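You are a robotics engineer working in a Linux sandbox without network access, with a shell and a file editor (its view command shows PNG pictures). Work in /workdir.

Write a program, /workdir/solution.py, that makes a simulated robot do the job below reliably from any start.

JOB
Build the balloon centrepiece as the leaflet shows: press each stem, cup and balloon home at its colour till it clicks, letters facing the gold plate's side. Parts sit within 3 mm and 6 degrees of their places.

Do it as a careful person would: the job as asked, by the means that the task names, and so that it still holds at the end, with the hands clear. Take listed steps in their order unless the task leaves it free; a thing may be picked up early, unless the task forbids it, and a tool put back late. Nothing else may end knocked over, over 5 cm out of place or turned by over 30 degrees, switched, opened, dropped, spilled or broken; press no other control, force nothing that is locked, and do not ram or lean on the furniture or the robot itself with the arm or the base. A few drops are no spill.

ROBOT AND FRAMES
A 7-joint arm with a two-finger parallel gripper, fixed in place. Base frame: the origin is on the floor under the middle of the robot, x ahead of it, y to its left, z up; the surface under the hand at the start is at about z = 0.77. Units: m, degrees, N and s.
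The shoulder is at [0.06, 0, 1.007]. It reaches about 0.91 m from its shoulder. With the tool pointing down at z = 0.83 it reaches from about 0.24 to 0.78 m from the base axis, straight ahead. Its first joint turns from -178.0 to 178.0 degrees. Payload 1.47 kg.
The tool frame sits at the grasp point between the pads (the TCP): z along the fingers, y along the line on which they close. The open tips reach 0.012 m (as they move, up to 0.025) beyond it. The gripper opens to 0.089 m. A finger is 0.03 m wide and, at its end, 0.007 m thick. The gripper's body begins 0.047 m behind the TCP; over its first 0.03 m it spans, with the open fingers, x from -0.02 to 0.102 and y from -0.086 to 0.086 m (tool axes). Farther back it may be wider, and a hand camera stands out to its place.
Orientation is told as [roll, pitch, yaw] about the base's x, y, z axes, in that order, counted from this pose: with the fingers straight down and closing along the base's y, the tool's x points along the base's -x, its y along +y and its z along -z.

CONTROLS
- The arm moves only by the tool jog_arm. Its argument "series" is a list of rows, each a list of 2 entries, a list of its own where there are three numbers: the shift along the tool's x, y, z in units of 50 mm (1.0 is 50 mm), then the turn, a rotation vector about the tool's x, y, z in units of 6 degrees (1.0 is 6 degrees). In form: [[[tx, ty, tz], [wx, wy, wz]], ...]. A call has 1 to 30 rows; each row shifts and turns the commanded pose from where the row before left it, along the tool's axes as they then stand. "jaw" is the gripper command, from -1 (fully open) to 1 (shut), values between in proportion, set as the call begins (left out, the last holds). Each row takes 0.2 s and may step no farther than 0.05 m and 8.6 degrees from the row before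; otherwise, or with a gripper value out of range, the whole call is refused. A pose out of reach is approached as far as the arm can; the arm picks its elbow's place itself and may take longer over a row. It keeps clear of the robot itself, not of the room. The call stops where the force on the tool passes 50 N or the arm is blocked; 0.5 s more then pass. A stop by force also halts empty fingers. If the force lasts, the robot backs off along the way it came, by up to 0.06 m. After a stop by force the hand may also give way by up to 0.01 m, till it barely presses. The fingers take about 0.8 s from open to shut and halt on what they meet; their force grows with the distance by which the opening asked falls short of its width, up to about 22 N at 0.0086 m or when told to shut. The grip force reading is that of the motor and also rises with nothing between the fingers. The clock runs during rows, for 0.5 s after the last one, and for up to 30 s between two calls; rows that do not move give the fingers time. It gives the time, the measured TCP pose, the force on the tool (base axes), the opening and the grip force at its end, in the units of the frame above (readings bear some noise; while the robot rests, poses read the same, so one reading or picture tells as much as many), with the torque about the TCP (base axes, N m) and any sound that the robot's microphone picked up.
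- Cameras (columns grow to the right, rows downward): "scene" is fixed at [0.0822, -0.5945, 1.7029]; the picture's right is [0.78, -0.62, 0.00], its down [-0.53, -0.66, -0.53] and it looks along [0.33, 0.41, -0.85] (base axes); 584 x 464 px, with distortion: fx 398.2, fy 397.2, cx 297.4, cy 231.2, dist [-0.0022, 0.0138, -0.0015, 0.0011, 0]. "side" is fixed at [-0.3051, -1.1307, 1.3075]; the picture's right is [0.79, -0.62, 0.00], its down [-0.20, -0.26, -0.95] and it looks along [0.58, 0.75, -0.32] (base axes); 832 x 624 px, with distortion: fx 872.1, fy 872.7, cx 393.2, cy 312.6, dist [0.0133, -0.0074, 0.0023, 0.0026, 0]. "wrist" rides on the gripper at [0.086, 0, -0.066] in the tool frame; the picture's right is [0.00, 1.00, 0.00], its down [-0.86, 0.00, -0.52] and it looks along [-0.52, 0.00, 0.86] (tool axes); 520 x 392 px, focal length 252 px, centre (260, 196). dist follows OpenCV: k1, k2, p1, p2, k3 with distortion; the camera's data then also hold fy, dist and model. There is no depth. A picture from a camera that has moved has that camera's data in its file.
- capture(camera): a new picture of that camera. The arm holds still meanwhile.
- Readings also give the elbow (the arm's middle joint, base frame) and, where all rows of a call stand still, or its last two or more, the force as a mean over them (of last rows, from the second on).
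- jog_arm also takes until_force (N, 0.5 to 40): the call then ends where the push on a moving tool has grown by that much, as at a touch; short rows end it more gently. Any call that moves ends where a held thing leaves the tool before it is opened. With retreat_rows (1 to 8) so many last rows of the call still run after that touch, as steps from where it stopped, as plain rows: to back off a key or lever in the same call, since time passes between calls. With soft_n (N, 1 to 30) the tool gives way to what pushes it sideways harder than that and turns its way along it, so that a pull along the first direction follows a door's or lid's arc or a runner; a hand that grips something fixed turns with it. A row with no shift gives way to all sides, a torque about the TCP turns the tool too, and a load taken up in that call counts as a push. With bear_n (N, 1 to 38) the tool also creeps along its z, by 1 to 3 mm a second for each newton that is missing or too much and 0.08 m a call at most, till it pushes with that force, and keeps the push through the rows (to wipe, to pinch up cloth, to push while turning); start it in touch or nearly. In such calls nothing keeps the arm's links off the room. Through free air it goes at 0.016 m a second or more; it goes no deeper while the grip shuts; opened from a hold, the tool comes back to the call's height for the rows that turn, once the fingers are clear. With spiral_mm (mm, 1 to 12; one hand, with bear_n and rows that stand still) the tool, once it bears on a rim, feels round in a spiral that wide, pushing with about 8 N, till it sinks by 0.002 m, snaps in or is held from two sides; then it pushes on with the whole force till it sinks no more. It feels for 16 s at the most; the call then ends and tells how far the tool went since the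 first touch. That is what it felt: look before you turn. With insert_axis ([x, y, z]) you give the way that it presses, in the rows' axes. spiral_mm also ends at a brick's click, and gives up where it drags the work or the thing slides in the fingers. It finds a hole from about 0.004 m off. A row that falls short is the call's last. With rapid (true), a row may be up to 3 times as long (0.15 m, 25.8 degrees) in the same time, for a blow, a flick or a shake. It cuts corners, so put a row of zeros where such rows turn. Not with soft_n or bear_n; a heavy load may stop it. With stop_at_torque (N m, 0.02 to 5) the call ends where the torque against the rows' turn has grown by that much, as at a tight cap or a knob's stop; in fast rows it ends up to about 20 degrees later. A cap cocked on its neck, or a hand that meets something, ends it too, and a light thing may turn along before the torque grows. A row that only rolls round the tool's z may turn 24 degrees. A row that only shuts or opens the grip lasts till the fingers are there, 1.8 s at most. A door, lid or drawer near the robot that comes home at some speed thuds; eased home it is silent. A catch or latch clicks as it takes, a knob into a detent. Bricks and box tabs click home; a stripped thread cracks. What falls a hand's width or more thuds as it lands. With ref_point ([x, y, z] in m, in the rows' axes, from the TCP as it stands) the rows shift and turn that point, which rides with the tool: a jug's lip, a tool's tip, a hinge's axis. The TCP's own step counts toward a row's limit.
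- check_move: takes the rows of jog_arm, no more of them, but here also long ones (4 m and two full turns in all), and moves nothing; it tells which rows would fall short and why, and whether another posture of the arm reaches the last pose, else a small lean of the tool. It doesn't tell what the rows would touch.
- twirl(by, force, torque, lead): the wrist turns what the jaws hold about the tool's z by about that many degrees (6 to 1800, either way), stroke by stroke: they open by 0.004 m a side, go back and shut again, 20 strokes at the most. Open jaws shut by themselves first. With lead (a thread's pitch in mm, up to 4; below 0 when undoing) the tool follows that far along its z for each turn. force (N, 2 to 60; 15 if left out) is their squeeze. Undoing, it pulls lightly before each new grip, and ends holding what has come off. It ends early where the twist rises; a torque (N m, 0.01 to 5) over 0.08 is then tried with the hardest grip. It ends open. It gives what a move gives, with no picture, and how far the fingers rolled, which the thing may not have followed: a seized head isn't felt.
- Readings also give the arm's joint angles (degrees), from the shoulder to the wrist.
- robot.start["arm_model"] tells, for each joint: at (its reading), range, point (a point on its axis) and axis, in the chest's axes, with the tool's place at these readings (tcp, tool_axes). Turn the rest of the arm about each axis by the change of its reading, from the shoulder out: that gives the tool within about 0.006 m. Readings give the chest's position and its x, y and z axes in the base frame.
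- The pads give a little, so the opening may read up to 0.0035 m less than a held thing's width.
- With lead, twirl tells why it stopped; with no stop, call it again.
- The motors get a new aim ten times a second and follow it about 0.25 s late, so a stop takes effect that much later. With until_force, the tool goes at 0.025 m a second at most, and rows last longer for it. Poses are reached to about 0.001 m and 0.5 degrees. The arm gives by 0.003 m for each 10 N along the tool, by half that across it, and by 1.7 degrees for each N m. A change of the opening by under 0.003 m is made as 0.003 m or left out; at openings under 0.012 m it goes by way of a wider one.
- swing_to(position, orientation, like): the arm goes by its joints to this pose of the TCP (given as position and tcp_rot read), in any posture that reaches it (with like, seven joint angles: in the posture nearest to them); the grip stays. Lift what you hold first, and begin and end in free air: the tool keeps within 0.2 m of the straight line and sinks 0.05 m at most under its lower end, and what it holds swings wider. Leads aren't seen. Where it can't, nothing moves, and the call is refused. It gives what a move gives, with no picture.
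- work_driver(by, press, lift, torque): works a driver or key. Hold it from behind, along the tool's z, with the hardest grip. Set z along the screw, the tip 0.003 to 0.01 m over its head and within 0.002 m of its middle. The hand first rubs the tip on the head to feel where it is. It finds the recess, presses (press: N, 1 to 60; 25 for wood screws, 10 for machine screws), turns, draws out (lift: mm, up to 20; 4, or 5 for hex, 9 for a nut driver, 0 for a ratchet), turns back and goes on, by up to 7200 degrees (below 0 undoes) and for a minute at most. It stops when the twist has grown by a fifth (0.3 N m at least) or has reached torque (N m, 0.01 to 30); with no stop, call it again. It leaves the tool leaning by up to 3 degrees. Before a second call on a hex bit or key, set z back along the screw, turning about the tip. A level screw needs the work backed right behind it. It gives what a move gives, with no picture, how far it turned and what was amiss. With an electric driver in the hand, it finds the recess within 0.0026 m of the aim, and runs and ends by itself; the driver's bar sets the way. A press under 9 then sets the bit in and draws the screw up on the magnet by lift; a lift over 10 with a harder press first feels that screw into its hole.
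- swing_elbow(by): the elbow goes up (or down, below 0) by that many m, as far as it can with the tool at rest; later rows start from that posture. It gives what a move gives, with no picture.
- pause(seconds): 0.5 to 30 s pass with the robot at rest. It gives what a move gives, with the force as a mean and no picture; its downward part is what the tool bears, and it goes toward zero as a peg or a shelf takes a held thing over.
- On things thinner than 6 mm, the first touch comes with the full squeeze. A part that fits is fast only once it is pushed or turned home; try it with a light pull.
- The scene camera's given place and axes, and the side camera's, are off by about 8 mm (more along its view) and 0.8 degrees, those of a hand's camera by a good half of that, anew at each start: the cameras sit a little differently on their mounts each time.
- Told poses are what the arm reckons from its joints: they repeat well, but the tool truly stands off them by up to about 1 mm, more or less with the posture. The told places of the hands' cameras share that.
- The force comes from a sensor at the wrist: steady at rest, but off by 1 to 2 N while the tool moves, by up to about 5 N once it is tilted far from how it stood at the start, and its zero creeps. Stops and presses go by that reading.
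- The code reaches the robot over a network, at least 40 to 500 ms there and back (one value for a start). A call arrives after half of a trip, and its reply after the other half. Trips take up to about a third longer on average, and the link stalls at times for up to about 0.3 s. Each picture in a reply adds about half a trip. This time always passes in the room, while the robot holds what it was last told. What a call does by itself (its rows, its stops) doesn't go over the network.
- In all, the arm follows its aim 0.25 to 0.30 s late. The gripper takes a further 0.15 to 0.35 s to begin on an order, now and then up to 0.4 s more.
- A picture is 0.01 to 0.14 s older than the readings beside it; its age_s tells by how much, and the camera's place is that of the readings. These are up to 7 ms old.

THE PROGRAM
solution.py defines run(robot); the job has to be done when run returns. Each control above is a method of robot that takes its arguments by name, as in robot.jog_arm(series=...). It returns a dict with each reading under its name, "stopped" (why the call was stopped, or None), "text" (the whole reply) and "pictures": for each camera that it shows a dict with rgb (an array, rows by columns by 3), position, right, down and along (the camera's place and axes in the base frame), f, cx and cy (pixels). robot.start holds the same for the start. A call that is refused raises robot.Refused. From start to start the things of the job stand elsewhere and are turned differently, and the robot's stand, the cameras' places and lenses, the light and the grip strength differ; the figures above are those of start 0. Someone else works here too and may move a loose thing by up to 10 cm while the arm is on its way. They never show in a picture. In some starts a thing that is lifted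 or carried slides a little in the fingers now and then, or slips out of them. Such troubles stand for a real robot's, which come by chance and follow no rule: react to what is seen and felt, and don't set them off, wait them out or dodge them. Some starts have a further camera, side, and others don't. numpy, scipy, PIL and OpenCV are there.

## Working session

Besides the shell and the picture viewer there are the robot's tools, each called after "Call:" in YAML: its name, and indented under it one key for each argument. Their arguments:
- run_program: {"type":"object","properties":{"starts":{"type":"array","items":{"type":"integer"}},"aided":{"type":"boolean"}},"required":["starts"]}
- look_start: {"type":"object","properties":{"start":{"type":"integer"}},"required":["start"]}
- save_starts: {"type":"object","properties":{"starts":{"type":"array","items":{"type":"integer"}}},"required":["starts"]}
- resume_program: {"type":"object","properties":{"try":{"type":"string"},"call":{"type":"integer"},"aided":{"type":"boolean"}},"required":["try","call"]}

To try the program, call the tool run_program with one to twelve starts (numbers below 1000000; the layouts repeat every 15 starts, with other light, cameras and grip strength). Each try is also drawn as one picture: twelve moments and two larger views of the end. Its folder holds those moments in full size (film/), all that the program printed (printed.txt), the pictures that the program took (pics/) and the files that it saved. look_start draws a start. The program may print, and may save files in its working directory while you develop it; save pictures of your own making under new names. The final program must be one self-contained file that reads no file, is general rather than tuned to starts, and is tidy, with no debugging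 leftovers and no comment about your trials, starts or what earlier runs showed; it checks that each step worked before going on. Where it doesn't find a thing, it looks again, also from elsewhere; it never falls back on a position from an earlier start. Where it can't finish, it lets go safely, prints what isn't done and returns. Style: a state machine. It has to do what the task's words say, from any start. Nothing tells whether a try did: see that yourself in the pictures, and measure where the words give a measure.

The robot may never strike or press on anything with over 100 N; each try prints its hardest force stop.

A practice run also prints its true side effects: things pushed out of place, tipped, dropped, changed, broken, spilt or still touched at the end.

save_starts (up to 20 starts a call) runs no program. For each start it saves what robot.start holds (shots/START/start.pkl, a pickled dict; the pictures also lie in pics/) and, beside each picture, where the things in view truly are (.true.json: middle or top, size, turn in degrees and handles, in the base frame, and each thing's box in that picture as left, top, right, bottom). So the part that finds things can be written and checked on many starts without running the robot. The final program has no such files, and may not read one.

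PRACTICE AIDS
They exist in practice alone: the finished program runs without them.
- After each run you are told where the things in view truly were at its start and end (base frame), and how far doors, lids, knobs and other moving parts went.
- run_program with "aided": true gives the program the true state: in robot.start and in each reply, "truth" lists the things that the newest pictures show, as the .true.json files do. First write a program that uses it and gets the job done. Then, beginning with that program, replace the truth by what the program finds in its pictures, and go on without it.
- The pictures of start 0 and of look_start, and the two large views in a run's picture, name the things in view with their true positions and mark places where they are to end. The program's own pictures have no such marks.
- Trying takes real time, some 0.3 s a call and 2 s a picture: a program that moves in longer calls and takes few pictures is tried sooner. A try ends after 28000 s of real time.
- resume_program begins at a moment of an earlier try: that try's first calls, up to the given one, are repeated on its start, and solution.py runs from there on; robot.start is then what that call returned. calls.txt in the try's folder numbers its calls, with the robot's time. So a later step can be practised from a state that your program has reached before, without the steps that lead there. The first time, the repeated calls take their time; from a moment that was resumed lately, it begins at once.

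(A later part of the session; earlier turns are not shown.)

```bash
cd /workdir && cat src/40_find.py
```

```text
# ---------------------------------------------------------------------------------------------------
# Finding the weight and the loose parts
# ---------------------------------------------------------------------------------------------------

def nearest_views(views, point, count):
    """The views that show a point from closest by."""
    pixels = [view.project(point[None]) for view in views]
    seeing = [view for view, at in zip(views, pixels) if view.inside(at, 12)[0]
              and np.any(view.labels_at(at + circle(4)[:, :2] * 6) != DARK)
              and (point - view.pose[:3, 3]) @ view.pose[:3, 2] > 0.03]
    return sorted(seeing, key=lambda view: norm(view.pose[:3, 3] - point))[:count]


def spot_weight(views, top):
    """A rough pose of the weight, from coloured spots on white that stand in the discs' row; or None."""
    low, step, size = np.array([0.1, -0.8, top]), 3 * MM, (300, 530)
    radii = norm(grid(*[np.arange(-10, 11)] * 2), axis=1).reshape(21, 21) * step
    disc, ring = (np.float32(mask / mask.sum()) for mask in (radii < 0.012, (radii > 0.019) & (radii < 0.03)))
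    spots = np.zeros((5, *size), np.float32)
    for view in views:
        label = view.level(view.label, low, step, size, DARK)
        white = cv2.filter2D(np.float32(label == WHITE), -1, ring)
        spots = np.maximum(spots, [cv2.filter2D(np.float32(label == colour), -1, disc) * white for colour in range(5)])
    spots = [cv2.blur(cv2.dilate(spot, np.ones((3, 3))), (3, 3)) for spot in spots]
    best = (1.6, None)
    for T in turn(UP, np.arange(180) * 2 * DEG):
        cells = np.rint(moved(T, np.array([hole(colour) for colour in range(5)]))[:, :2] / step).astype(int)
        score = sum(np.roll(spot, -cell, (0, 1)) for spot, cell in zip(spots, cells))
        if score.max() > best[0]:
            best = (score.max(), shift(low + np.r_[np.unravel_index(score.argmax(), size), 0] * step) @ T)
    return best[1]


def balance_white(camera, weight, views):
    """Sets the white balance by the weight's top, which is a slightly warm white."""
    points = moved(weight, grid(np.linspace(-0.17, 0.17, 30), [-0.026, 0.026], [0]))
    seen = []
    for view in views:
        pixels = view.project(points)
        at = pixels[view.labels_at(pixels) == WHITE].astype(int)
        seen.append(view.raw[at[:, 1], at[:, 0]])
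    seen = np.vstack(seen)
    if len(seen) > 40:
        white = np.median(seen, 0)
        camera.gains = (np.array([1.04, 1.01, 0.95]) * white.mean() / white).astype(np.float32)
        for view in views:
            view.classify()


def unexplained(view, room, known):
    """A view's labels without the discs, the leaflet's print and the parts whose poses are known."""
    view = view.without(known)
    view.blank_out(room.print_corners())
    for corners, colour in DISCS.pieces:
        view.blank_out(moved(room.weight, corners), colour)
    return view.label


def colour_shares(views, labels, low, size, step):
    """For each colour and each cell of a grid, the share of the views that show that colour there."""
    hits, blank = np.zeros((5, *size), np.uint8), np.zeros(size, np.uint8)
    for view, label in zip(views, labels):
        laid = np.stack([view.level(label, low + UP * k * step, step, size, DARK) for k in range(size[2])], -1)
        blank += (laid == OTHER) * np.uint8(2) + (laid == WHITE)
        for colour in range(5):
            hits[colour] += laid == colour
    return [(seen > 1) * seen / (seen + blank * np.float32(0.5) + np.float32(0.5)) for seen in hits]


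def clumps(part, share, low, step, room):
    """Groups of places where the part's middle may be."""
    cells = np.argwhere(share > 0.45)
    cells = cells[room.is_free(low + cells * step)]
    places = low + cells * step
    filled = ndimage.uniform_filter(share, {Kind.BALLOON: 9, Kind.CUP: 4, Kind.STEM: 2}[part.kind])[tuple(cells.T)]
    radius = 0.024 if part.kind is Kind.CUP else part.top * 1.1
    for _ in range(6):
        if filled.max(initial=0) < 0.33:
            return
        near = norm(places - places[filled.argmax()], axis=1) < radius
        group = places[near & (filled > 0.6 * filled.max())]
        yield group[np.random.default_rng(0).permutation(len(group))[:200]]
        filled = np.where(near, 0, filled)


def rough_poses(part, places, views, count):
    """The few distinct poses, with the middle at one of these places, whose extent best fits the colour."""
    axes = np.vstack([UP, directions(120), circle(60 if part.kind is Kind.STEM else 24)])
    frames = aimed(axes, [0.3, 0.5, 0.8])
    if part.kind is Kind.BALLOON:
        frames = frames[axes[:, 2] >= 0] @ turn(EX, np.pi / 2)
        corners, margin = directions(200) * LENS, 4 * MM
    else:
        corners, margin = part.corners[::2] - part.middle, 2.5 * MM
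    spine = moved(frames, np.outer(np.linspace(-0.8, 0.8, 5) * corners[:, 2].max(), UP))
    corners, centre = moved(frames, corners), places.mean(0)
    weights = np.r_[np.full(12, 1 / 12), np.full(12, -1 / 12), np.full(5, 0.15)].astype(np.float32)
    scores = np.zeros((len(places), len(frames)))
    for view in views:
        outward = circle(12) @ aimed(centre - view.pose[:3, 3], [0.3, 0.5, 0.8])[:3, :3].T
        extremes = np.take_along_axis(corners, (corners @ outward.T).argmax(1)[..., None], 1)
        probes = np.concatenate([extremes - outward * margin, extremes + outward * margin, spine], 1)
        around = view.project(centre + probes.reshape(-1, 3)) - view.project(centre[None])
        pixels = view.project(places).astype(np.float32)[:, None] + around.astype(np.float32)
        own = np.where(view.label == part.colour, 1, 0.3 * ((view.label < WHITE) | (view.label == DARK)))
        seen = cv2.remap(cv2.blur(own.astype(np.float32), (3, 3)), pixels, None, cv2.INTER_LINEAR, borderValue=0.3)
        scores += seen.reshape(scores.shape + (-1,)) @ weights / (len(views) + 0.5)
    column = 1 if part.kind is Kind.BALLOON else 2
    chosen = []
    while len(chosen) < count and scores.max() > 0.3:
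        place, frame = np.unravel_index(scores.argmax(), scores.shape)
        chosen.append((scores.max(), shift(places[place]) @ frames[frame] @ shift(-part.middle), views))
        alike = frames[:, :3, column] @ frames[frame, :3, column]
        alike = alike if part.kind is Kind.CUP else np.abs(alike)
        scores[np.ix_(norm(places - places[place], axis=1) < 0.012, alike > 0.85)] = 0
    return chosen


def turned_by_letter(shape, T, views):
    """A balloon's pose, turned in its own plane till its letter and peg lie where the views show white."""
    edges, _, beyond = shape.letter
    peg = np.outer([-0.050, -0.054, -0.058, -0.062], UP)
    poses = T @ turn(EY, np.arange(90) * 4 * DEG)
    scores = np.zeros(len(poses))
    for view in views:
        def white(points):
            return view.labels_at(view.project(moved(poses, points))) == WHITE

        eyes = moved(inverse(poses), view.pose[None, :3, 3])
        weights = np.maximum(facing(edges, eyes) - 0.2, 0)
        scores += np.sum(weights * (1.0 * white(edges * 2.5 - beyond * 1.5) - white(beyond * 1.5 - edges * 0.5)), 1)
        scores += np.sum(white(peg) & ~white(peg + EX * 0.008) & ~white(peg - EX * 0.008), 1) * 1.5
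    return poses[scores.argmax()]


def fit_from_rough(part, T, views):
    """Fits a part from a rough pose, also the other way up: (pose, covariance, matched share)."""
    loose, quick = spread(8 * MM, 0.5), (1, 1, 0.6, 0.3, 0)
    if part.kind is Kind.BALLOON:
        T = fit(Shape([], part.colour), T, loose, views, 10 * MM, quick)[0]
        standing = abs(T[2, 1]) < 0.25 and T[2, 3] > views[0].camera.room.table + 0.064
        T = aimed(UP, T[:3, 1], T[:3, 3]) if standing else turned_by_letter(part.shape, T, views)
        return fit(part.shape, T, loose, views, 4 * MM)
    first = fit(part.shape, T, loose, views, 7 * MM)
    second = fit(part.shape, part.flipped(first[0]), loose, views, 6 * MM)
    return max(first, second, key=lambda result: result[2])


def resting(part, T, covariance, views, room):
    """Refits a part that is known roughly, as standing straight if it nearly is: (pose, covariance, share)."""
    if T[2, 2] > np.cos(12 * DEG):
        T = aimed(UP, T[:3, 1], T[:3, 3])
        free = np.diag([1, 1, 1, 0, 0, 1])
        covariance = free @ covariance @ free + spread(0, 0.5 * DEG)
    T, covariance, share = fit(part.shape, T, covariance, views, 4 * MM, (1, 1, 0.6, 0.3, 0, 0))
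    return room.settled(part, T), covariance, share


def best_overlap(part, poses, view, background):
    """The pose whose outline best takes in the part's colour, which is the first unless another is clearly better."""
    view = copy.copy(view)
    for corners in background:
        view.blank_out(corners, part.colour)
    against = (view.label != DARK) & (view.maybe >> part.colour & 1 == 0)
    evidence = np.float32((view.label == part.colour) - 0.7 * against)
    pieces = [corners[::2] for corners, colour in part.shape.pieces if colour != WHITE]
    pieces += [directions(150) * LENS] if part.kind is Kind.BALLOON else []
    masks = (view.covered_by(*(moved(T, corners) for corners in pieces)) > 0 for T in poses)
    scores, weights = np.transpose([(evidence[mask].sum(), np.abs(evidence[mask]).sum()) for mask in masks])
    scores[0] += 0.13 * weights[0] + 40
    return poses[scores.argmax()]


def find_parts(parts, known, views, low, high, room):
    """Looks for parts in a box over the table, large ones first; gives the fit of each one that is found."""
    step, found = 4 * MM, {}
    size = np.ceil((high - low) / step).astype(int)
    for kind in sorted({part.kind for part in parts}, key=lambda kind: -kind.value):
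        poses = [(part, part.pose) for part in known] + [(part, result[0]) for part, result in found.items()]
        shares = colour_shares(views, [unexplained(view, room, poses) for view in views], low, size, step)
        for part in (part for part in parts if part.kind is kind):
            guesses = []
            for places in clumps(part, shares[part.colour], low, step, room):
                near = nearest_views(views, places.mean(0), 6)
                guesses += rough_poses(part, places, near, 4) if len(near) > 1 else []
            best = (None, None, 0.55)
            for rank, (_, T, near) in enumerate(sorted(guesses, key=lambda guess: -guess[0])[:7]):
                result = fit_from_rough(part, T, near)
                if result[2] > best[2] and room.can_hold(part, result[0]):
                    best = found[part] = result
                if best[2] > 0.86 - 0.04 * rank:
                    break
            if part in found:
                near = nearest_views(views, best[0][:3, 3], 6)
                found[part] = resting(part, best[0], spread(3 * MM, 10 * DEG), near, room)
    return found
```

```bash
cd /workdir && cat src/45_arm.py
```

```text
# ---------------------------------------------------------------------------------------------------
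# The robot
# ---------------------------------------------------------------------------------------------------

WIDE_OPEN = 0.0889
TOOL_DOWN = turn(EY, np.pi)
CAMERA = aimed([-0.517, 0, 0.856], [-0.856, 0, -0.517], [0.086, 0, -0.066])
STILL = [[0, 0, 0], [0, 0, 0]]


class Setback(Exception):
    """A step did not go as planned."""


def fingertip(width):
    """How far the fingertips reach beyond the TCP."""
    return np.sqrt(0.055 ** 2 - (width / 2 - 0.009) ** 2) - 0.0299


def edge_points(T, half, spacing):
    """Points along the edges of a box."""
    points = grid(*(np.linspace(-1, 1, int(2 * size / spacing) + 2) for size in half))
    return moved(T, points[np.sum(np.abs(points) == 1, 1) > 1] * half)


@functools.lru_cache(None)
class Gripper:
    """The hand at one opening, in the tool's frame: boxes for one half of it, and points on the whole."""

    def __init__(self, width):
        tip, inner = fingertip(width), width / 2
        finger = [box((-0.015, inner, tip - 0.042), (0.015, inner + 0.007, tip)),
                  box((-0.015, -0.006, -0.06), (0.015, 0, 0), shift([0, inner + 0.007, tip]) @ turn(EX, 25 * DEG)),
                  box((-0.015, inner + 0.004, tip - 0.07), (0.015, inner + 0.02, tip - 0.028))]
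        linkage = box((-0.02, inner + 0.003, -0.1), (0.02, inner + 0.042, tip - 0.05))
        body = [box((-0.024, -0.05, -0.075), (0.024, 0.05, -0.047)), box((-0.04, -0.052, -0.16), (0.04, 0.052, -0.07)),
                box((-0.051, -0.03, -0.125), (-0.03, 0.03, -0.078)), box((0, -0.012, -0.13), (0.09, 0.012, -0.06)),
                box((0.068, -0.015, -0.085), (0.104, 0.015, -0.047))]
        self.boxes = Boxes(finger + [linkage] + body)
        depths = np.array([0, 0.004, 0.008, 0.013, 0.02, 0.03, 0.042])
        side = [grid(np.linspace(-0.015, 0.015, 6), [inner, inner + 0.007], [tip])]
        side += [grid([-0.015, 0.015], [inner, inner + 0.007 + depth * 0.467], [tip - depth]) for depth in depths[1:]]
        side = np.vstack(side)
        self.fingers = [corners * [1, sign, 1] for corners in (side, edge_points(*linkage, 1)) for sign in (1, -1)]
        self.points = np.vstack(self.fingers + [edge_points(*piece, 0.05) for piece in body])

    def gap(self, tools, balls):
        """The least distance between the hand, at each of these poses, and some balls."""
        local = moved(inverse(tools), balls[:, :3])
        local[..., 1] = np.abs(local[..., 1])
        return np.min(self.boxes.distance(local) - balls[:, 3], -1, initial=1)


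class Arm:
    """The arm's kinematics, for many postures at once."""

    SEEDS = np.radians([[0, 0, 0, 90, 0, 70, 0], [0, 0, 0, 90, 70, 60, 0], [0, 0, 0, 90, -70, 60, 0],
                        [0, 0, 0, 50, 0, -30, 0]])
    # Each ball: the joint it is measured from, the joint along whose axis, how far, and its radius.
    BALLS = [(1, 2, 0.1, 0.07), (1, 2, 0.2, 0.07), (3, 3, 0.06, 0.065), (3, 3, -0.06, 0.065), (5, 4, -0.28, 0.055),
             (5, 4, -0.21, 0.055), (5, 4, -0.14, 0.055), (5, 4, -0.07, 0.062), (5, 5, 0.04, 0.055),
             (5, 5, -0.04, 0.055), (6, 6, -0.095, 0.055), (6, 6, -0.05, 0.046), (6, 6, -0.01, 0.046)]
    RADII = np.array(BALLS)[:, 3]
    TIGHTEST_ELBOW = 166 * DEG

    def __init__(self, start):
        model, chest = start["arm_model"], pose(np.transpose(start["chest axes"]), start["chest position"])
        self.at = np.radians(model["at"])
        self.low, self.high = np.radians(model["range"]).T
        self.high[3] = min(self.high[3], self.TIGHTEST_ELBOW)
        self.points, self.axes = moved(chest, np.array(model["point"])), unit(model["axis"]) @ chest[:3, :3].T
        self.tool = chest @ aimed(model["tool_axes"][2], model["tool_axes"][1], model["tcp"])
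        self.twists = np.zeros((7, 4, 4))
        self.twists[:, :3, :3] = np.cross(np.eye(3), self.axes[:, None])
        self.twists[:, :3, 3] = np.cross(self.points, self.axes)

    def chain(self, q):
        """The tool's pose, and each joint's place and axis."""
        angles = (q - self.at)[..., None, None]
        steps = np.eye(4) + np.sin(angles) * self.twists + (1 - np.cos(angles)) * (self.twists @ self.twists)
        links = np.stack(list(itertools.accumulate(np.moveaxis(steps, -3, 0), np.matmul)), -3)
        points = moved(links, self.points[:, None])[..., 0, :]
        return links[..., -1, :, :] @ self.tool, points, (links[..., :3, :3] @ self.axes[..., None])[..., 0]

    def linearise(self, q, targets):
        tools, points, axes = self.chain(q)
        error = np.c_[targets[:, :3, 3] - tools[:, :3, 3], 0.3 * rotvec(targets @ inverse(tools))]
        return np.concatenate([np.cross(axes, tools[:, None, :3, 3] - points), 0.3 * axes], -1), error

    def solve(self, targets, q, rounds=12, easing=0):
        """Postures near to q that reach the targets, and whether they do.  The first rounds ease the joints."""
        for index in range(rounds):
            columns, error = self.linearise(q, targets)
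            limits = np.maximum(self.low + 0.4 - q, 0) + np.minimum(self.high - 0.4 - q, 0)
            wish = (0.5 * limits - q * [0, 0, 0.3, 0, 0.05, 0, 0]) * (index < easing)
            error -= (wish[:, None] @ columns)[:, 0]
            damping = 1e-4 + 0.05 * np.sum(error ** 2, 1)[:, None, None]
            step = wish + (columns @ np.linalg.solve(columns.swapaxes(1, 2) @ columns + damping * np.eye(6),
                                                     error[..., None]))[..., 0]
            step *= 0.5 / np.maximum(np.abs(step).max(1, keepdims=True), 0.5)
            q = np.clip(q + step, self.low + 4 * DEG, self.high - 4 * DEG)
        return q, norm(self.linearise(q, targets)[1], axis=1) < 0.3 * MM

    def seeds(self, targets):
        """Postures, for each target, from which to solve for it."""
        q = np.tile(self.SEEDS, (len(targets), 1, 1))
        wrists = targets[:, :3, 3] - 0.2 * targets[:, :3, 2] - self.points[0]
        q[..., 0] = np.arctan2(wrists[:, 1], wrists[:, 0])[:, None]
        left = inverse(self.chain(q)[0]) @ targets[:, None]
        q[..., 6] = np.arctan2(left[..., 1, 0] - left[..., 0, 1], left[..., 0, 0] + left[..., 1, 1])
        return q

    def body(self, q):
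        """The middles of balls that fill the arm, and how far the hand stays from the robot's trunk."""
        tools, points, axes = self.chain(q)
        arm = np.stack([points[:, joint] + axes[:, axis] * along for joint, axis, along, _ in self.BALLS], 1)
        hand = moved(tools, np.array([[0, 0, -0.09], [0.07, 0, -0.07], [0, 0, 0]]))
        trunk = np.concatenate([points[:, :1] - np.outer([0, 0.1, 0.2], UP), arm[:, :1]], 1)
        far = np.concatenate([arm[:, -5:], hand], 1)
        return arm, norm(far[:, :, None] - trunk[:, None], axis=-1).min((1, 2)) - 0.135

    def strain(self, q, targets):
        """A cost for being near to a joint's limit or a singular posture, or for having the elbow aside."""
        least = np.linalg.svd(self.linearise(q, targets)[0], compute_uv=False)[:, -1]
        margins = np.minimum(q - self.low, self.high - q)
        return (np.sum(np.maximum(1 - margins / (20 * DEG), 0) ** 2, 1) + 3 * np.maximum(1 - least / 0.08, 0) ** 2
                + 0.15 * q[:, 2] ** 2 + 0.03 * q[:, 4] ** 2)


class Hand:
    """Commands the robot and keeps its latest readings."""

    def __init__(self, robot):
        self.robot = robot
        self.clicks = 0
        self.read(robot.start)
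        self.aim = self.pose

    def read(self, reply):
        self.pose = pose(Rotation.from_euler("xyz", reply["tcp_rot"], degrees=True).as_matrix(),
                         reply["position"]) @ TOOL_DOWN
        self.joints, self.width = np.radians(reply["joint angles"]), reply["width"]
        self.force, self.stopped = np.array(reply["force"]), reply["stopped"]
        self.clicks += any(word in str(reply.get("heard")) for word in ("snap", "click"))

    def jaws(self, width):
        self.read(self.robot.jog_arm(series=[STILL], jaw=float(np.clip(1 - 2 * width / WIDE_OPEN, -1, 1))))

    def glide(self, *targets, stride=0.025, **options):
        """Moves the tool along straight lines, until something stops it; tells how far short it ends."""
        begin = self.pose if norm(self.pose[:3, 3] - self.aim[:3, 3]) < 2 * MM else self.aim
        steps = np.array([offset(origin, target) for origin, target in zip((begin, *targets), targets)])
        counts = np.maximum(norm(steps[:, :3], axis=1) / stride, norm(steps[:, 3:], axis=1) / (5 * DEG)) + 1e-6
        counts = np.ceil(counts * min(1, (28 - len(steps)) / counts.sum())).astype(int)
        rows = [[(step[:3] @ turn(step[3:], row / count)[:3, :3] / count / 0.05).tolist(),
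                 (step[3:] / count / (6 * DEG)).tolist()] for step, count in zip(steps, counts) for row in range(count)]
        self.read(self.robot.jog_arm(series=rows + [STILL, STILL], **options))
        self.aim = self.pose if self.stopped else targets[-1]
        return norm(self.pose[:3, 3] - targets[-1][:3, 3])

    def settle(self, *targets, **options):
        """Brings the tool to a free pose exactly."""
        miss = self.glide(*targets, **options)
        for allowed in (0.6 * MM, 0.9 * MM):
            if not self.stopped and miss > allowed:
                miss = self.glide(targets[-1], **options)
        if miss > 3 * MM:
            raise Setback(f"the hand ended {miss / MM:.0f} mm short ({self.stopped})")

    def swing(self, target, joints):
        """Goes to a pose by the joints; tells whether the robot took the order."""
        angles = Rotation.from_matrix((target @ TOOL_DOWN)[:3, :3]).as_euler("xyz", degrees=True)
        try:
            self.read(self.robot.swing_to(position=target[:3, 3].tolist(), orientation=angles.tolist(),
                                          like=np.degrees(joints).tolist()))
        except self.robot.Refused:
            return False
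        self.aim = self.pose
        if self.stopped:
            raise Setback(f"a swing was stopped ({self.stopped})")
        return True

    def picture(self):
        return self.robot.capture(camera="wrist")["pictures"]["wrist"]
```

```bash
cd /workdir && cat src/50_plan.py
```

```text
# ---------------------------------------------------------------------------------------------------
# Choosing grasps, postures and paths
# ---------------------------------------------------------------------------------------------------

BACK, RISE = 0.07, 0.035
SPINS = turn(UP, np.arange(24) * 15 * DEG)


def backed(tools, distance=BACK):
    return tools @ shift(-UP * distance)


def raised(tools, height=RISE):
    return shift(UP * height) @ tools


def short_of(value, enough):
    """A cost that is 0 where the value is enough and 1 where it is zero."""
    return np.maximum(1 - value / enough, 0) ** 2


def leaning(tilts):
    """Tool orientations that point down, lean by these degrees about the closing line, and face either way."""
    tilts = np.array(tilts) * DEG
    return np.vstack([aimed(np.c_[np.sin(tilts), 0 * tilts, -np.cos(tilts)], side * EY) for side in (1, -1)])


@dataclasses.dataclass
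class Grasp:
    """The tool's pose and the pads' contact, both in the part's frame, with the part's width there."""
    tool: np.ndarray
    contact: np.ndarray
    width: float
    opening: float


@dataclasses.dataclass
class Move:
    """A part to take, in its resting pose, and whether it goes straight to its place or is laid down first."""
    cost: float = np.inf
    part: Part = None
    direct: bool = False
    grasp: Grasp = None
    rest: np.ndarray = None
    posture: np.ndarray = None


class Grasps:
    """The ways to hold a part at one width: a table of orientations by places on the part and the pads.

    The pads either lie along a shaft (two heights on the part), or pinch it at one height, or at its two ends.
    """

    def __init__(self, part, width, opening, turns, bias=0.0, shaft=None, pinch=(0.0,)):
        self.width, self.opening, self.turns = width, opening, turns
        if shaft is None:
            spots = grid([np.mean(pinch) / MM], [0, -6, 6, -11, 11], [4, 5.5, 7, 9, 13, 18]) * MM
        else:
            heights = np.maximum(shaft[1] / MM - np.array([4, 9, 14, 19, 26, 45, 70]), shaft[0] / MM)
            spots = grid(np.unique(heights), [0, -10, 10], [3, 4.5, 6, 8, 11, 16]) * MM
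        height, across, depth = spots.T
        self.contacts = shift(np.outer(height, UP)) @ turns[:, None]
        self.tools = self.contacts @ shift(np.c_[across, 0 * depth, depth - fingertip(width)])
        touched = moved(inverse(self.tools), np.outer(pinch if shaft is None else np.arange(*shaft, MM), UP))
        inward = fingertip(width) - touched[..., 2]
        margins = np.min([0.015 - np.abs(touched[..., 0]), inward - 1.5 * MM, 0.039 - inward], 0)
        if shaft is None:
            weakness = np.where(margins.min(-1) > 0.4 * MM, 2 * short_of(margins.min(-1), 0.012), np.inf)
        else:
            length = np.sum(margins > 0.5 * MM, -1) * MM
            weakness = np.where(length > 4 * MM, 2 * short_of(length, 0.024) + 2 * (height - part.foot), np.inf)
        self.cost = bias + weakness + 0.4 * (1 + turns[:, None, 2, 2]) + 0.6 * np.abs(turns[:, None, 2, 1])
        if part.kind is Kind.BALLOON and width < LENS[0]:
            peg_hidden = unit((self.tools @ CAMERA)[..., :3, 3])[..., 2] > 0.25
            self.cost += 0.6 * peg_hidden
        fits = Gripper(width).gap(self.tools, part.balls) > -0.8 * MM
        for distance in (0, 0.012, 0.03):
            fits &= Gripper(opening).gap(backed(self.tools, distance), part.balls) > 1.5 * MM
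        self.cost[~fits] = np.inf

    def grasp(self, way, spot):
        return Grasp(self.tools[way, spot], self.contacts[way, spot], self.width, self.opening)


@functools.lru_cache(None)
def grasps_of(part):
    foot, top = part.foot, part.top
    tilts = leaning([0, 15, 30, 40, 50, 60, 70, 80, 90, 100, 115, 130, 145])
    skews = grid([-6, 0, 6], [0], [-20, -10, 0, 10, 20]) * DEG
    endwise = (aimed(EX, np.array([UP, -UP]))[:, None] @ turn(skews)).reshape(-1, 4, 4)
    if part.kind is Kind.STEM:
        shaft = (foot + 0.022, top - 0.001)
        found = [Grasps(part, 0.010, 0.022, tilts, 0, shaft), Grasps(part, 0.010, 0.015, tilts, 0.8, shaft),
                 Grasps(part, 0.0148, 0.023, tilts, 1, pinch=[foot + 0.0172]),
                 Grasps(part, 0.0072, 0.017, tilts, 1, (foot + 0.001, foot + 0.013))]
        if top - foot < 0.07:
            found.append(Grasps(part, 0.055, 0.064, endwise, 0.2, pinch=[foot, top]))
        return found
    if part.kind is Kind.CUP:
        return [Grasps(part, 0.0176, 0.031, tilts, 0, (foot + 0.001, -0.011)), Grasps(part, 0.0284, 0.039, tilts, 0.6),
                Grasps(part, 0.036, 0.046, endwise, 1, pinch=[foot, top])]
    edgewise = turn(EY, np.arange(-75, 76, 15) * DEG)[:, None] @ turn(UP, np.pi / 2) @ leaning(range(0, 151, 15))
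    return [Grasps(part, 0.036, 0.048, tilts), Grasps(part, 0.0842, WIDE_OPEN, edgewise.reshape(-1, 4, 4), 0.4)]


class Planner:
    def __init__(self, arm, room, parts):
        self.arm, self.room, self.parts = arm, room, parts
        self.random = np.random.default_rng(0)
        self.daring = 0

    def balls(self, *without):
        return np.vstack([self.room.knobs] + [part.balls_at(part.pose) for part in self.parts
                                              if part.pose is not None and part not in without])

    def gaps(self, tools, width, balls, load=None):
        """How far the hand, with a load of balls, stays from the room and from other balls, up to 3 cm."""
        gripper, found = Gripper(width), [np.zeros((0, 2))]
        own = np.c_[gripper.points, np.zeros(len(gripper.points))]
        own = own if load is None else np.vstack([own, load])
        for batch in (tools[first:first + 128] for first in range(0, len(tools), 128)):
            points = moved(batch, own[:, :3])
            low, high = points.min((0, 1)) - 0.05, points.max((0, 1)) + 0.05
            near = balls[np.all((balls[:, :3] > low) & (balls[:, :3] < high), 1)]
            gap = gripper.gap(batch, near)
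            if load is not None and len(near):
                between = cdist(points[:, -len(load):].reshape(-1, 3), near[:, :3]) - near[:, 3]
                gap = np.minimum(gap, np.min(between.min(1).reshape(len(batch), -1) - load[:, 3], 1))
            found.append(np.c_[np.min(self.room.solid.within(low, high).distance(points) - own[:, 3], 1), gap])
        return np.minimum(np.vstack(found), 0.03).T

    def arm_gap(self, q, balls):
        centres, own = self.arm.body(q)
        parts = np.min(cdist(centres.reshape(-1, 3), balls[::4, :3]) - balls[::4, 3], 1) - 5 * MM
        gaps = np.minimum(self.room.solid.distance(centres), parts.reshape(centres.shape[:2]))
        return np.minimum(np.min(gaps - self.arm.RADII, 1), own)

    def access(self, tools, width, opening, balls):
        """The cost of coming to these poses open and leaving them upward shut, or the other way round."""
        cost = np.zeros(len(tools))
        steps = [(tools, opening, 0), (tools, width, 0)] + [(backed(tools, d), opening, d) for d in (0.01, 0.025, 0.045, BACK)]
        for poses, size, away in steps + [(raised(tools, d), width, d) for d in (0.015, RISE)]:
            left = np.isfinite(cost)
            room, parts = self.gaps(poses[left], size, balls) - away * 0.06 + self.daring
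            squeeze = 0.5 * short_of(room, 3 * MM) + 1.5 * short_of(parts, 6 * MM)
            cost[left] = np.maximum(cost[left], np.where((room > 0.7 * MM) & (parts > 0), squeeze, np.inf))
        return cost

    def postures(self, tools, balls, near=None):
        """For each pose, the best posture and its cost."""
        seeds = self.arm.seeds(tools)
        if near is not None:
            seeds = np.concatenate([seeds, np.tile(near, (len(tools), 1, 1))], 1)
        targets = np.repeat(tools, seeds.shape[1], 0)
        q, reached = self.arm.solve(targets, seeds.reshape(-1, 7), 16, 10)
        cost, gap = np.full(len(q), np.inf), self.arm_gap(q[reached], balls)
        cost[reached] = np.where(gap > 5 * MM, self.arm.strain(q[reached], targets[reached]) + short_of(gap, 0.04), np.inf)
        if near is not None:
            cost += 0.05 * norm(q - near, axis=1)
        best = np.arange(len(tools)) * seeds.shape[1] + cost.reshape(seeds.shape[:2]).argmin(1)
        return q[best], cost[best]

    def reach(self, tools, balls, near=None):
        """The cost of reaching each pose, and the postures backed off from it and raised above it."""
        cost, ends = np.full(len(tools), np.inf), np.zeros((2, len(tools), 7))
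        chosen = np.flatnonzero(tools[:, 2, 2] < 0.3)
        if len(chosen):
            q, cost[chosen] = self.postures(tools[chosen], balls, near)
            for end, targets in zip(ends, (backed(tools[chosen]), raised(tools[chosen]))):
                end[chosen], reached = self.arm.solve(targets, q, 6)
                reached &= (np.abs(end[chosen] - q).max(1) < 40 * DEG) & (self.arm_gap(end[chosen], balls) > 5 * MM)
                cost[chosen] += np.where(reached, 0.3 * self.arm.strain(end[chosen], targets), np.inf)
        return cost, ends[0], ends[1]

    def best(self, tools, cost, width, opening, balls, near):
        """The index of the best of these poses with its backed and raised postures, or None."""
        cost = cost + self.access(tools, width, opening, balls)
        order = np.argsort(cost)[:np.isfinite(cost).sum()]
        for batch in (order[first:first + 80] for first in range(0, len(order), 80)):
            strain, back, up = self.reach(tools[batch], balls, near)
            index = np.argmin(cost[batch] + strain)
            if np.isfinite(strain[index]):
                return batch[index], back[index], up[index]
        return None

    def seats(self, part):
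        """The poses in which a part may be set in, and the cost of having to turn it afterwards."""
        askew = np.abs(SPINS[:, 0, 1]) * (part.kind is Kind.BALLOON)
        return self.room.weight @ part.home @ SPINS, np.where(askew > 0.01, 0.7 + askew, 0)

    def pick(self, part, near, direct, without=()):
        """The best way to take a part; if direct, one that can also set it in.  Each failure adds some chance."""
        balls, best = self.balls(part, *without), Move()
        rests = part.pose @ (SPINS[::12] if part.kind is Kind.BALLOON else turn(UP, upper_spin(part.pose)) @ SPINS)
        seats, askew = self.seats(part)
        for grasps in grasps_of(part):
            typical = grasps.tools[np.arange(len(grasps.cost)), grasps.cost.argmin(1)]
            tools = rests @ grasps.tools[:, :, None]
            tips = moved(tools, grid([-0.015, 0.015], np.array([-1, 1]) * (grasps.opening / 2 + 0.007),
                                     [fingertip(grasps.opening)]))
            cost = np.where(tips[..., 2].min(-1) > self.room.table, grasps.cost[..., None], np.inf)
            cost += 0.4 * part.failures * self.random.random((len(typical), 1, len(rests)))
            way, rest = np.nonzero(np.isfinite(cost).any(1) & (tools[:, 0, :, 2, 2] < -0.3))
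            taking, setting = np.full(cost.shape[::2], np.inf), np.zeros((len(typical), len(seats)))
            taking[way, rest] = self.reach(tools[way, cost[way, :, rest].argmin(1), rest], balls)[0]
            ways = np.flatnonzero(np.isfinite(taking).any(1))
            if direct and len(ways):
                poses = (seats @ typical[ways, None]).reshape(-1, 4, 4)
                setting[ways] = self.reach(poses, balls)[0].reshape(len(ways), -1) + askew
            cost += taking[:, None]
            bound = cost.min(2) + setting.min(1)[:, None]
            order = np.argsort(bound, None)[:np.isfinite(bound).sum()]
            for batch in (order[first:first + 24] for first in range(0, len(order), 24)):
                way, spot = np.unravel_index(batch, bound.shape)
                if bound[way[0], spot[0]] > best.cost - 0.1:
                    break
                first, second = cost[way, spot], setting[way]
                left = first + second.min(1)[:, None] < best.cost
                first[left] += self.access(tools[way, spot][left], grasps.width, grasps.opening, balls)
                first[~left] = np.inf
                if direct:
                    left = second + first.min(1)[:, None] < best.cost
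                    poses = seats @ grasps.tools[way, spot][:, None]
                    second[left] += self.access(poses[left], grasps.width, grasps.opening, balls)
                    second[~left] = np.inf
                total = first.min(1) + second.min(1)
                index = total.argmin()
                if total[index] < best.cost:
                    grasp, rest = grasps.grasp(way[index], spot[index]), rests[first[index].argmin()]
                    strain, back, _ = self.reach((rest @ grasp.tool)[None], balls, near)
                    if np.isfinite(strain[0]):
                        best = Move(total[index], part, direct, grasp, rest, back[0])
        return best

    def loose(self, *without):
        return [part for part in self.parts if part.pose is not None and not part.mounted and part not in without]

    def lifting(self, part, grasp):
        """The pose to which a grasped part is lifted, on the line that least disturbs its neighbours."""
        tool = part.pose @ grasp.tool
        slants = np.vstack([np.zeros(3), circle(8) * 0.5, circle(8) * 1.1])
        if part.pose[2, 2] > 0.95:
            return raised(tool)
        ways = shift((UP + slants) * RISE * np.array([0.25, 0.5, 0.75, 1])[:, None, None]) @ tool
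        gaps = self.gaps(ways.reshape(-1, 4, 4), grasp.width, self.balls(part), part.balls_at(inverse(grasp.tool)))
        return ways[-1, np.argmax(np.minimum(gaps.min(0).reshape(4, -1).min(0), MM) - 2 * MM * norm(slants, axis=1))]

    def unblock(self, part, near, waiting=()):
        """A move that lays aside a part which keeps the hand from this one."""
        wish = self.pick(part, near, False, self.loose())
        if wish.part is None or len(waiting) > 2:
            return Move()
        tool, grasp = (wish.rest @ wish.grasp.tool)[None], wish.grasp
        for other in sorted(self.loose(part, *waiting), key=lambda other: norm(other.pose[:3, 3] - tool[0, :3, 3])):
            if self.access(tool, grasp.width, grasp.opening, other.balls_at(other.pose))[0] > 1:
                move = self.pick(other, near, False)
                move = move if move.part else self.unblock(other, near, (part, *waiting))
                if move.part:
                    return move
        return Move()

    def next_move(self, wanted, near):
        """What to do next to get one of the wanted parts to its place."""
        best = Move()
        for part in sorted(wanted, key=lambda part: (part.failures, -part.pose[2, 2])):
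            best = min(best, self.pick(part, near, True), key=lambda move: move.cost)
            if best.cost < 2:
                break
        if best.cost > 3:
            for part in wanted:
                move = self.pick(part, near, False)
                move.cost += 2 + 3 * part.parkings
                best = min(best, move, key=lambda move: move.cost)
        if best.cost > 4.5:
            for part in wanted:
                move = self.unblock(part, near)
                move.cost += 3 + (3 * move.part.parkings if move.part else 0)
                best = min(best, move, key=lambda move: move.cost)
        return best

    def setting(self, part, grasp, near):
        """The pose at which to set a held part in, and the posture above it; or None."""
        seats, askew = self.seats(part)
        found = self.best(seats @ grasp.tool, askew, grasp.width, grasp.opening, self.balls(part), near)
        return found and (seats[found[0]], found[2])

    def free_spots(self, part):
        """A few places on the table, well apart, where there is room for a part."""
        room = self.room
        spots = grid(room.front + np.arange(0.08, 0.45, 0.02), np.arange(room.right + 0.1, room.left, 0.02), [room.table])
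        free = np.minimum(Boxes(room.solid.boxes[1:]).distance(spots), cdist(spots, self.balls(part)[:, :3]).min(1))
        cost = (4 * short_of(free - part.top, 0.08) + 2 * np.abs(norm(spots[:, :2], axis=1) - 0.45)
                + 0.5 * norm(spots - part.pose[:3, 3], axis=1) + short_of(spots[:, 0] - room.front, 0.16))
        cost[free < part.top + 0.015] = np.inf
        for _ in range(4):
            if np.isfinite(cost.min()):
                spot = spots[cost.argmin()]
                cost[norm(spots - spot, axis=1) < 0.09] = np.inf
                yield spot

    def parking(self, part, grasp, near):
        """A pose on free table from which a held part can best be taken anew, and the posture above it; or None."""
        angles = grid(np.arange(-60, 61, 5), np.arange(-60, 61, 10)) * DEG
        tools = turn(EY, angles[:, 0]) @ turn(EX, angles[:, 1]) @ TOOL_DOWN
        rests = tools @ inverse(grasp.tool)
        lowest = np.minimum(moved(rests, part.corners)[..., 2].min(1) - MM,
                            moved(tools, Gripper(grasp.opening).points)[..., 2].min(1) - 2.5 * MM)
        heights = moved(rests, part.middle[None])[:, 0, 2] - lowest
        if part.kind is Kind.CUP:
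            heights[rests[:, 2, 2] > 0.995] = 0.011
        flattest = np.argsort(heights)[[0, 1, 3, 8, 14, 24]]
        headings = np.arctan2(rests[flattest, 1, 2], rests[flattest, 0, 2])
        rests = turn(UP, -headings) @ shift(-np.c_[rests[:, :2, 3], lowest])[flattest] @ rests[flattest]
        held, balls, best = part.pose, self.balls(part), (np.inf, None)
        for rank, (spot, aside) in enumerate(itertools.product(self.free_spots(part), (0, 70, -70))):
            heading = np.arctan2(spot[1], spot[0]) + np.pi + (aside + np.array([0, 20, -20])) * DEG
            poses = (shift(spot) @ turn(UP, heading)[:, None] @ rests).reshape(-1, 4, 4)
            found = self.best(poses @ grasp.tool, np.tile(150 * heights[flattest], 3), grasp.width, grasp.opening, balls, near)
            if found:
                part.pose = poses[found[0]]
                cost = min(self.pick(part, near, True).cost, 9) + 150 * heights[flattest[found[0] % len(flattest)]]
                best = min(best, (cost - 150 * heights.min(), (part.pose, found[2])), key=lambda choice: choice[0])
                part.pose = held
            if best[0] < 1.8 + 0.3 * rank:
                break
        return best[1]

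    def pressing(self, part, near):
        """A pose of the tool in its lean on top of a part, the opening for it, and the backed posture; or None."""
        opening = 0.018 if part.kind is Kind.CUP else 0.0
        turns = (SPINS[:, None] @ leaning([0, 12, 24, 36])).reshape(-1, 4, 4)
        edge = np.c_[-0.014 * np.sign(np.round(turns[:, 2, 0], 3)), np.zeros(len(turns)), np.full(len(turns), fingertip(opening))]
        tools = shift(moved(part.pose, UP[None] * part.top)) @ turns @ shift(-edge)
        cost = 0.6 * (edge[:, 0] != 0) + 3 * (1 + turns[:, 2, 2])
        found = self.best(tools, cost, opening, opening, self.balls(part), near)
        return found and (tools[found[0]], opening, found[1])

    def twisting(self, part, angle, near):
        """A grasp from which a set balloon can be turned about its peg, and the backed posture; or None."""
        grasps, balls = grasps_of(part)[0], self.balls(part)
        way, spot = np.nonzero(np.isfinite(grasps.cost) & (grasps.turns[:, None, 2, 2] < -0.7))
        tools = (part.pose @ SPINS[::12, None] @ grasps.tools[way, spot]).reshape(-1, 4, 4)
        cost = np.tile(grasps.cost[way, spot] + 6 * (1 + grasps.turns[way, 2, 2]), 2)
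        for share in (0.5, 1):
            turned = part.pose @ turn(UP, angle * share) @ inverse(part.pose) @ tools
            cost += self.access(turned, grasps.width, grasps.opening, balls) / 2
        cost += self.reach(turned, balls)[0]
        found = self.best(tools, cost, grasps.width, grasps.opening, balls, near)
        return found and (tools[found[0]], grasps, found[1])

    def viewpoint(self, target, eye, roll, near, width, load=None, without=()):
        """A posture from which the camera sees the target from about this offset, turned as asked (or any way)."""
        ways = np.vstack([unit(eye), directions(160)])
        ways = ways[(angle_between(ways, eye) < 40 * DEG) & (ways[:, 2] > 0.3)]
        balls = self.balls(*without)
        toward = balls[:, :3] - target
        along = ways @ toward.T
        in_line = (norm(toward - along[..., None] * ways[:, None], axis=-1) < balls[:, 3] + 0.01) & (along > 0.05)
        hidden = in_line.any(1) | self.room.screens.hide(target + UP * 0.005, target + ways * norm(eye))
        way, far, spin = grid(range(len(ways)), (0, 1, 2, 4), range(8)).T
        down = circle(8)[spin] @ turn(UP, np.pi + (roll or 0))[:3, :3].T
        cameras = aimed(-ways[way], down, target + ways[way] * (norm(eye) + 0.05 * far[:, None]))
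        tools = cameras @ inverse(CAMERA)
        cost = 2 * angle_between(ways, eye)[way] + 1.5 * hidden[way] + 0.4 * far
        if roll is not None:
            cost += 0.5 * np.minimum(spin, 8 - spin)
        cost[self.gaps(tools, width, balls, load).min(0) < 0.025] = np.inf
        order = np.argsort(cost)[:np.isfinite(cost).sum()]
        for batch in (order[first:first + 60] for first in range(0, len(order), 60)):
            q, strain = self.postures(tools[batch], balls, near)
            index = np.argmin(cost[batch] + 0.5 * strain + 0.1 * norm(q - near, axis=1))
            if np.isfinite(strain[index]):
                return q[index]
        return None

    def route(self, start, goal, width, load=None, without=()):
        """Postures that lead from the start to the goal by free straight moves of the joints, or None."""
        balls = self.balls(*without)

        def gap(q):
            return np.minimum(self.gaps(self.arm.chain(q)[0], width, balls, load).min(0), self.arm_gap(q, balls) + 0.01)

        def is_free(a, b):
            q = np.linspace(a, b, int(norm(b - a) / (1.5 * DEG)) + 2)
            needed = np.min([0.6 * least + 0.02 * norm(q - end, axis=1) - MM for end, least in zip(ends, tight)], 0)
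            return all(np.all(gap(q[first::3]) > np.minimum(needed[first::3], 0.02)) for first in (1, 0, 2) if len(q) > first)

        ends = np.array([start, goal])
        tight, places = gap(ends), self.arm.chain(ends)[0][:, :3, 3]
        share, lift = grid([0, 0.33, 0.67, 1], [0.04, 0.1, 0.2]).T[..., None]
        between = start + share * (goal - start)
        tools = self.arm.chain(between)[0]
        tools[:, :3, 3] = places[0] + share * (places[1] - places[0]) + lift * UP
        tools[:, 0, 3] -= lift[:, 0] * np.clip(2 * (tools[:, 0, 3] - 0.55), 0, 0.6)
        lifted, reached = self.arm.solve(tools, between)
        share, lean = grid([0, 0.5, 1], [-15 * DEG, -35 * DEG]).T[..., None]
        nodes = np.vstack([ends, lifted[reached], start + share * (goal - start) + lean * np.eye(7)[1]])
        for _ in range(4):
            nodes = np.vstack([ends, np.clip(nodes[2:], self.arm.low + 4 * DEG, self.arm.high - 4 * DEG)])
            nodes = nodes[np.r_[True, True, gap(nodes[2:]) > np.minimum(tight.min(), 0.02)]]
            places = self.arm.chain(nodes)[0][:, :3, 3]
            path = shortest_path(cdist(places, places) + 0.1 * cdist(nodes, nodes) + 0.03, lambda pair: is_free(*nodes[pair]))
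            if path:
                return nodes[path]
            nodes = np.vstack([nodes, self.random.choice(nodes, 20) + self.random.normal(0, 20 * DEG, (20, 7))])
        return None


def shortest_path(lengths, is_free):
    """The nodes on the shortest way from node 0 to node 1 along free links, or None."""
    queue, visited = [(0, 0, [0])], set()
    while queue:
        _, spent, path = heapq.heappop(queue)
        if path[-1] in visited or len(path) > 1 and not is_free(path[-2:]):
            continue
        if path[-1] == 1:
            return path
        visited.add(path[-1])
        for node in set(range(len(lengths))) - visited:
            further = spent + lengths[path[-1], node]
            heapq.heappush(queue, (further + lengths[node, 1], further, path + [node]))
    return None


def upper_spin(T):
    """The turn about a round part's axis that makes its y axis level."""
    return np.arctan2(T[2, 1], T[2, 0])
```

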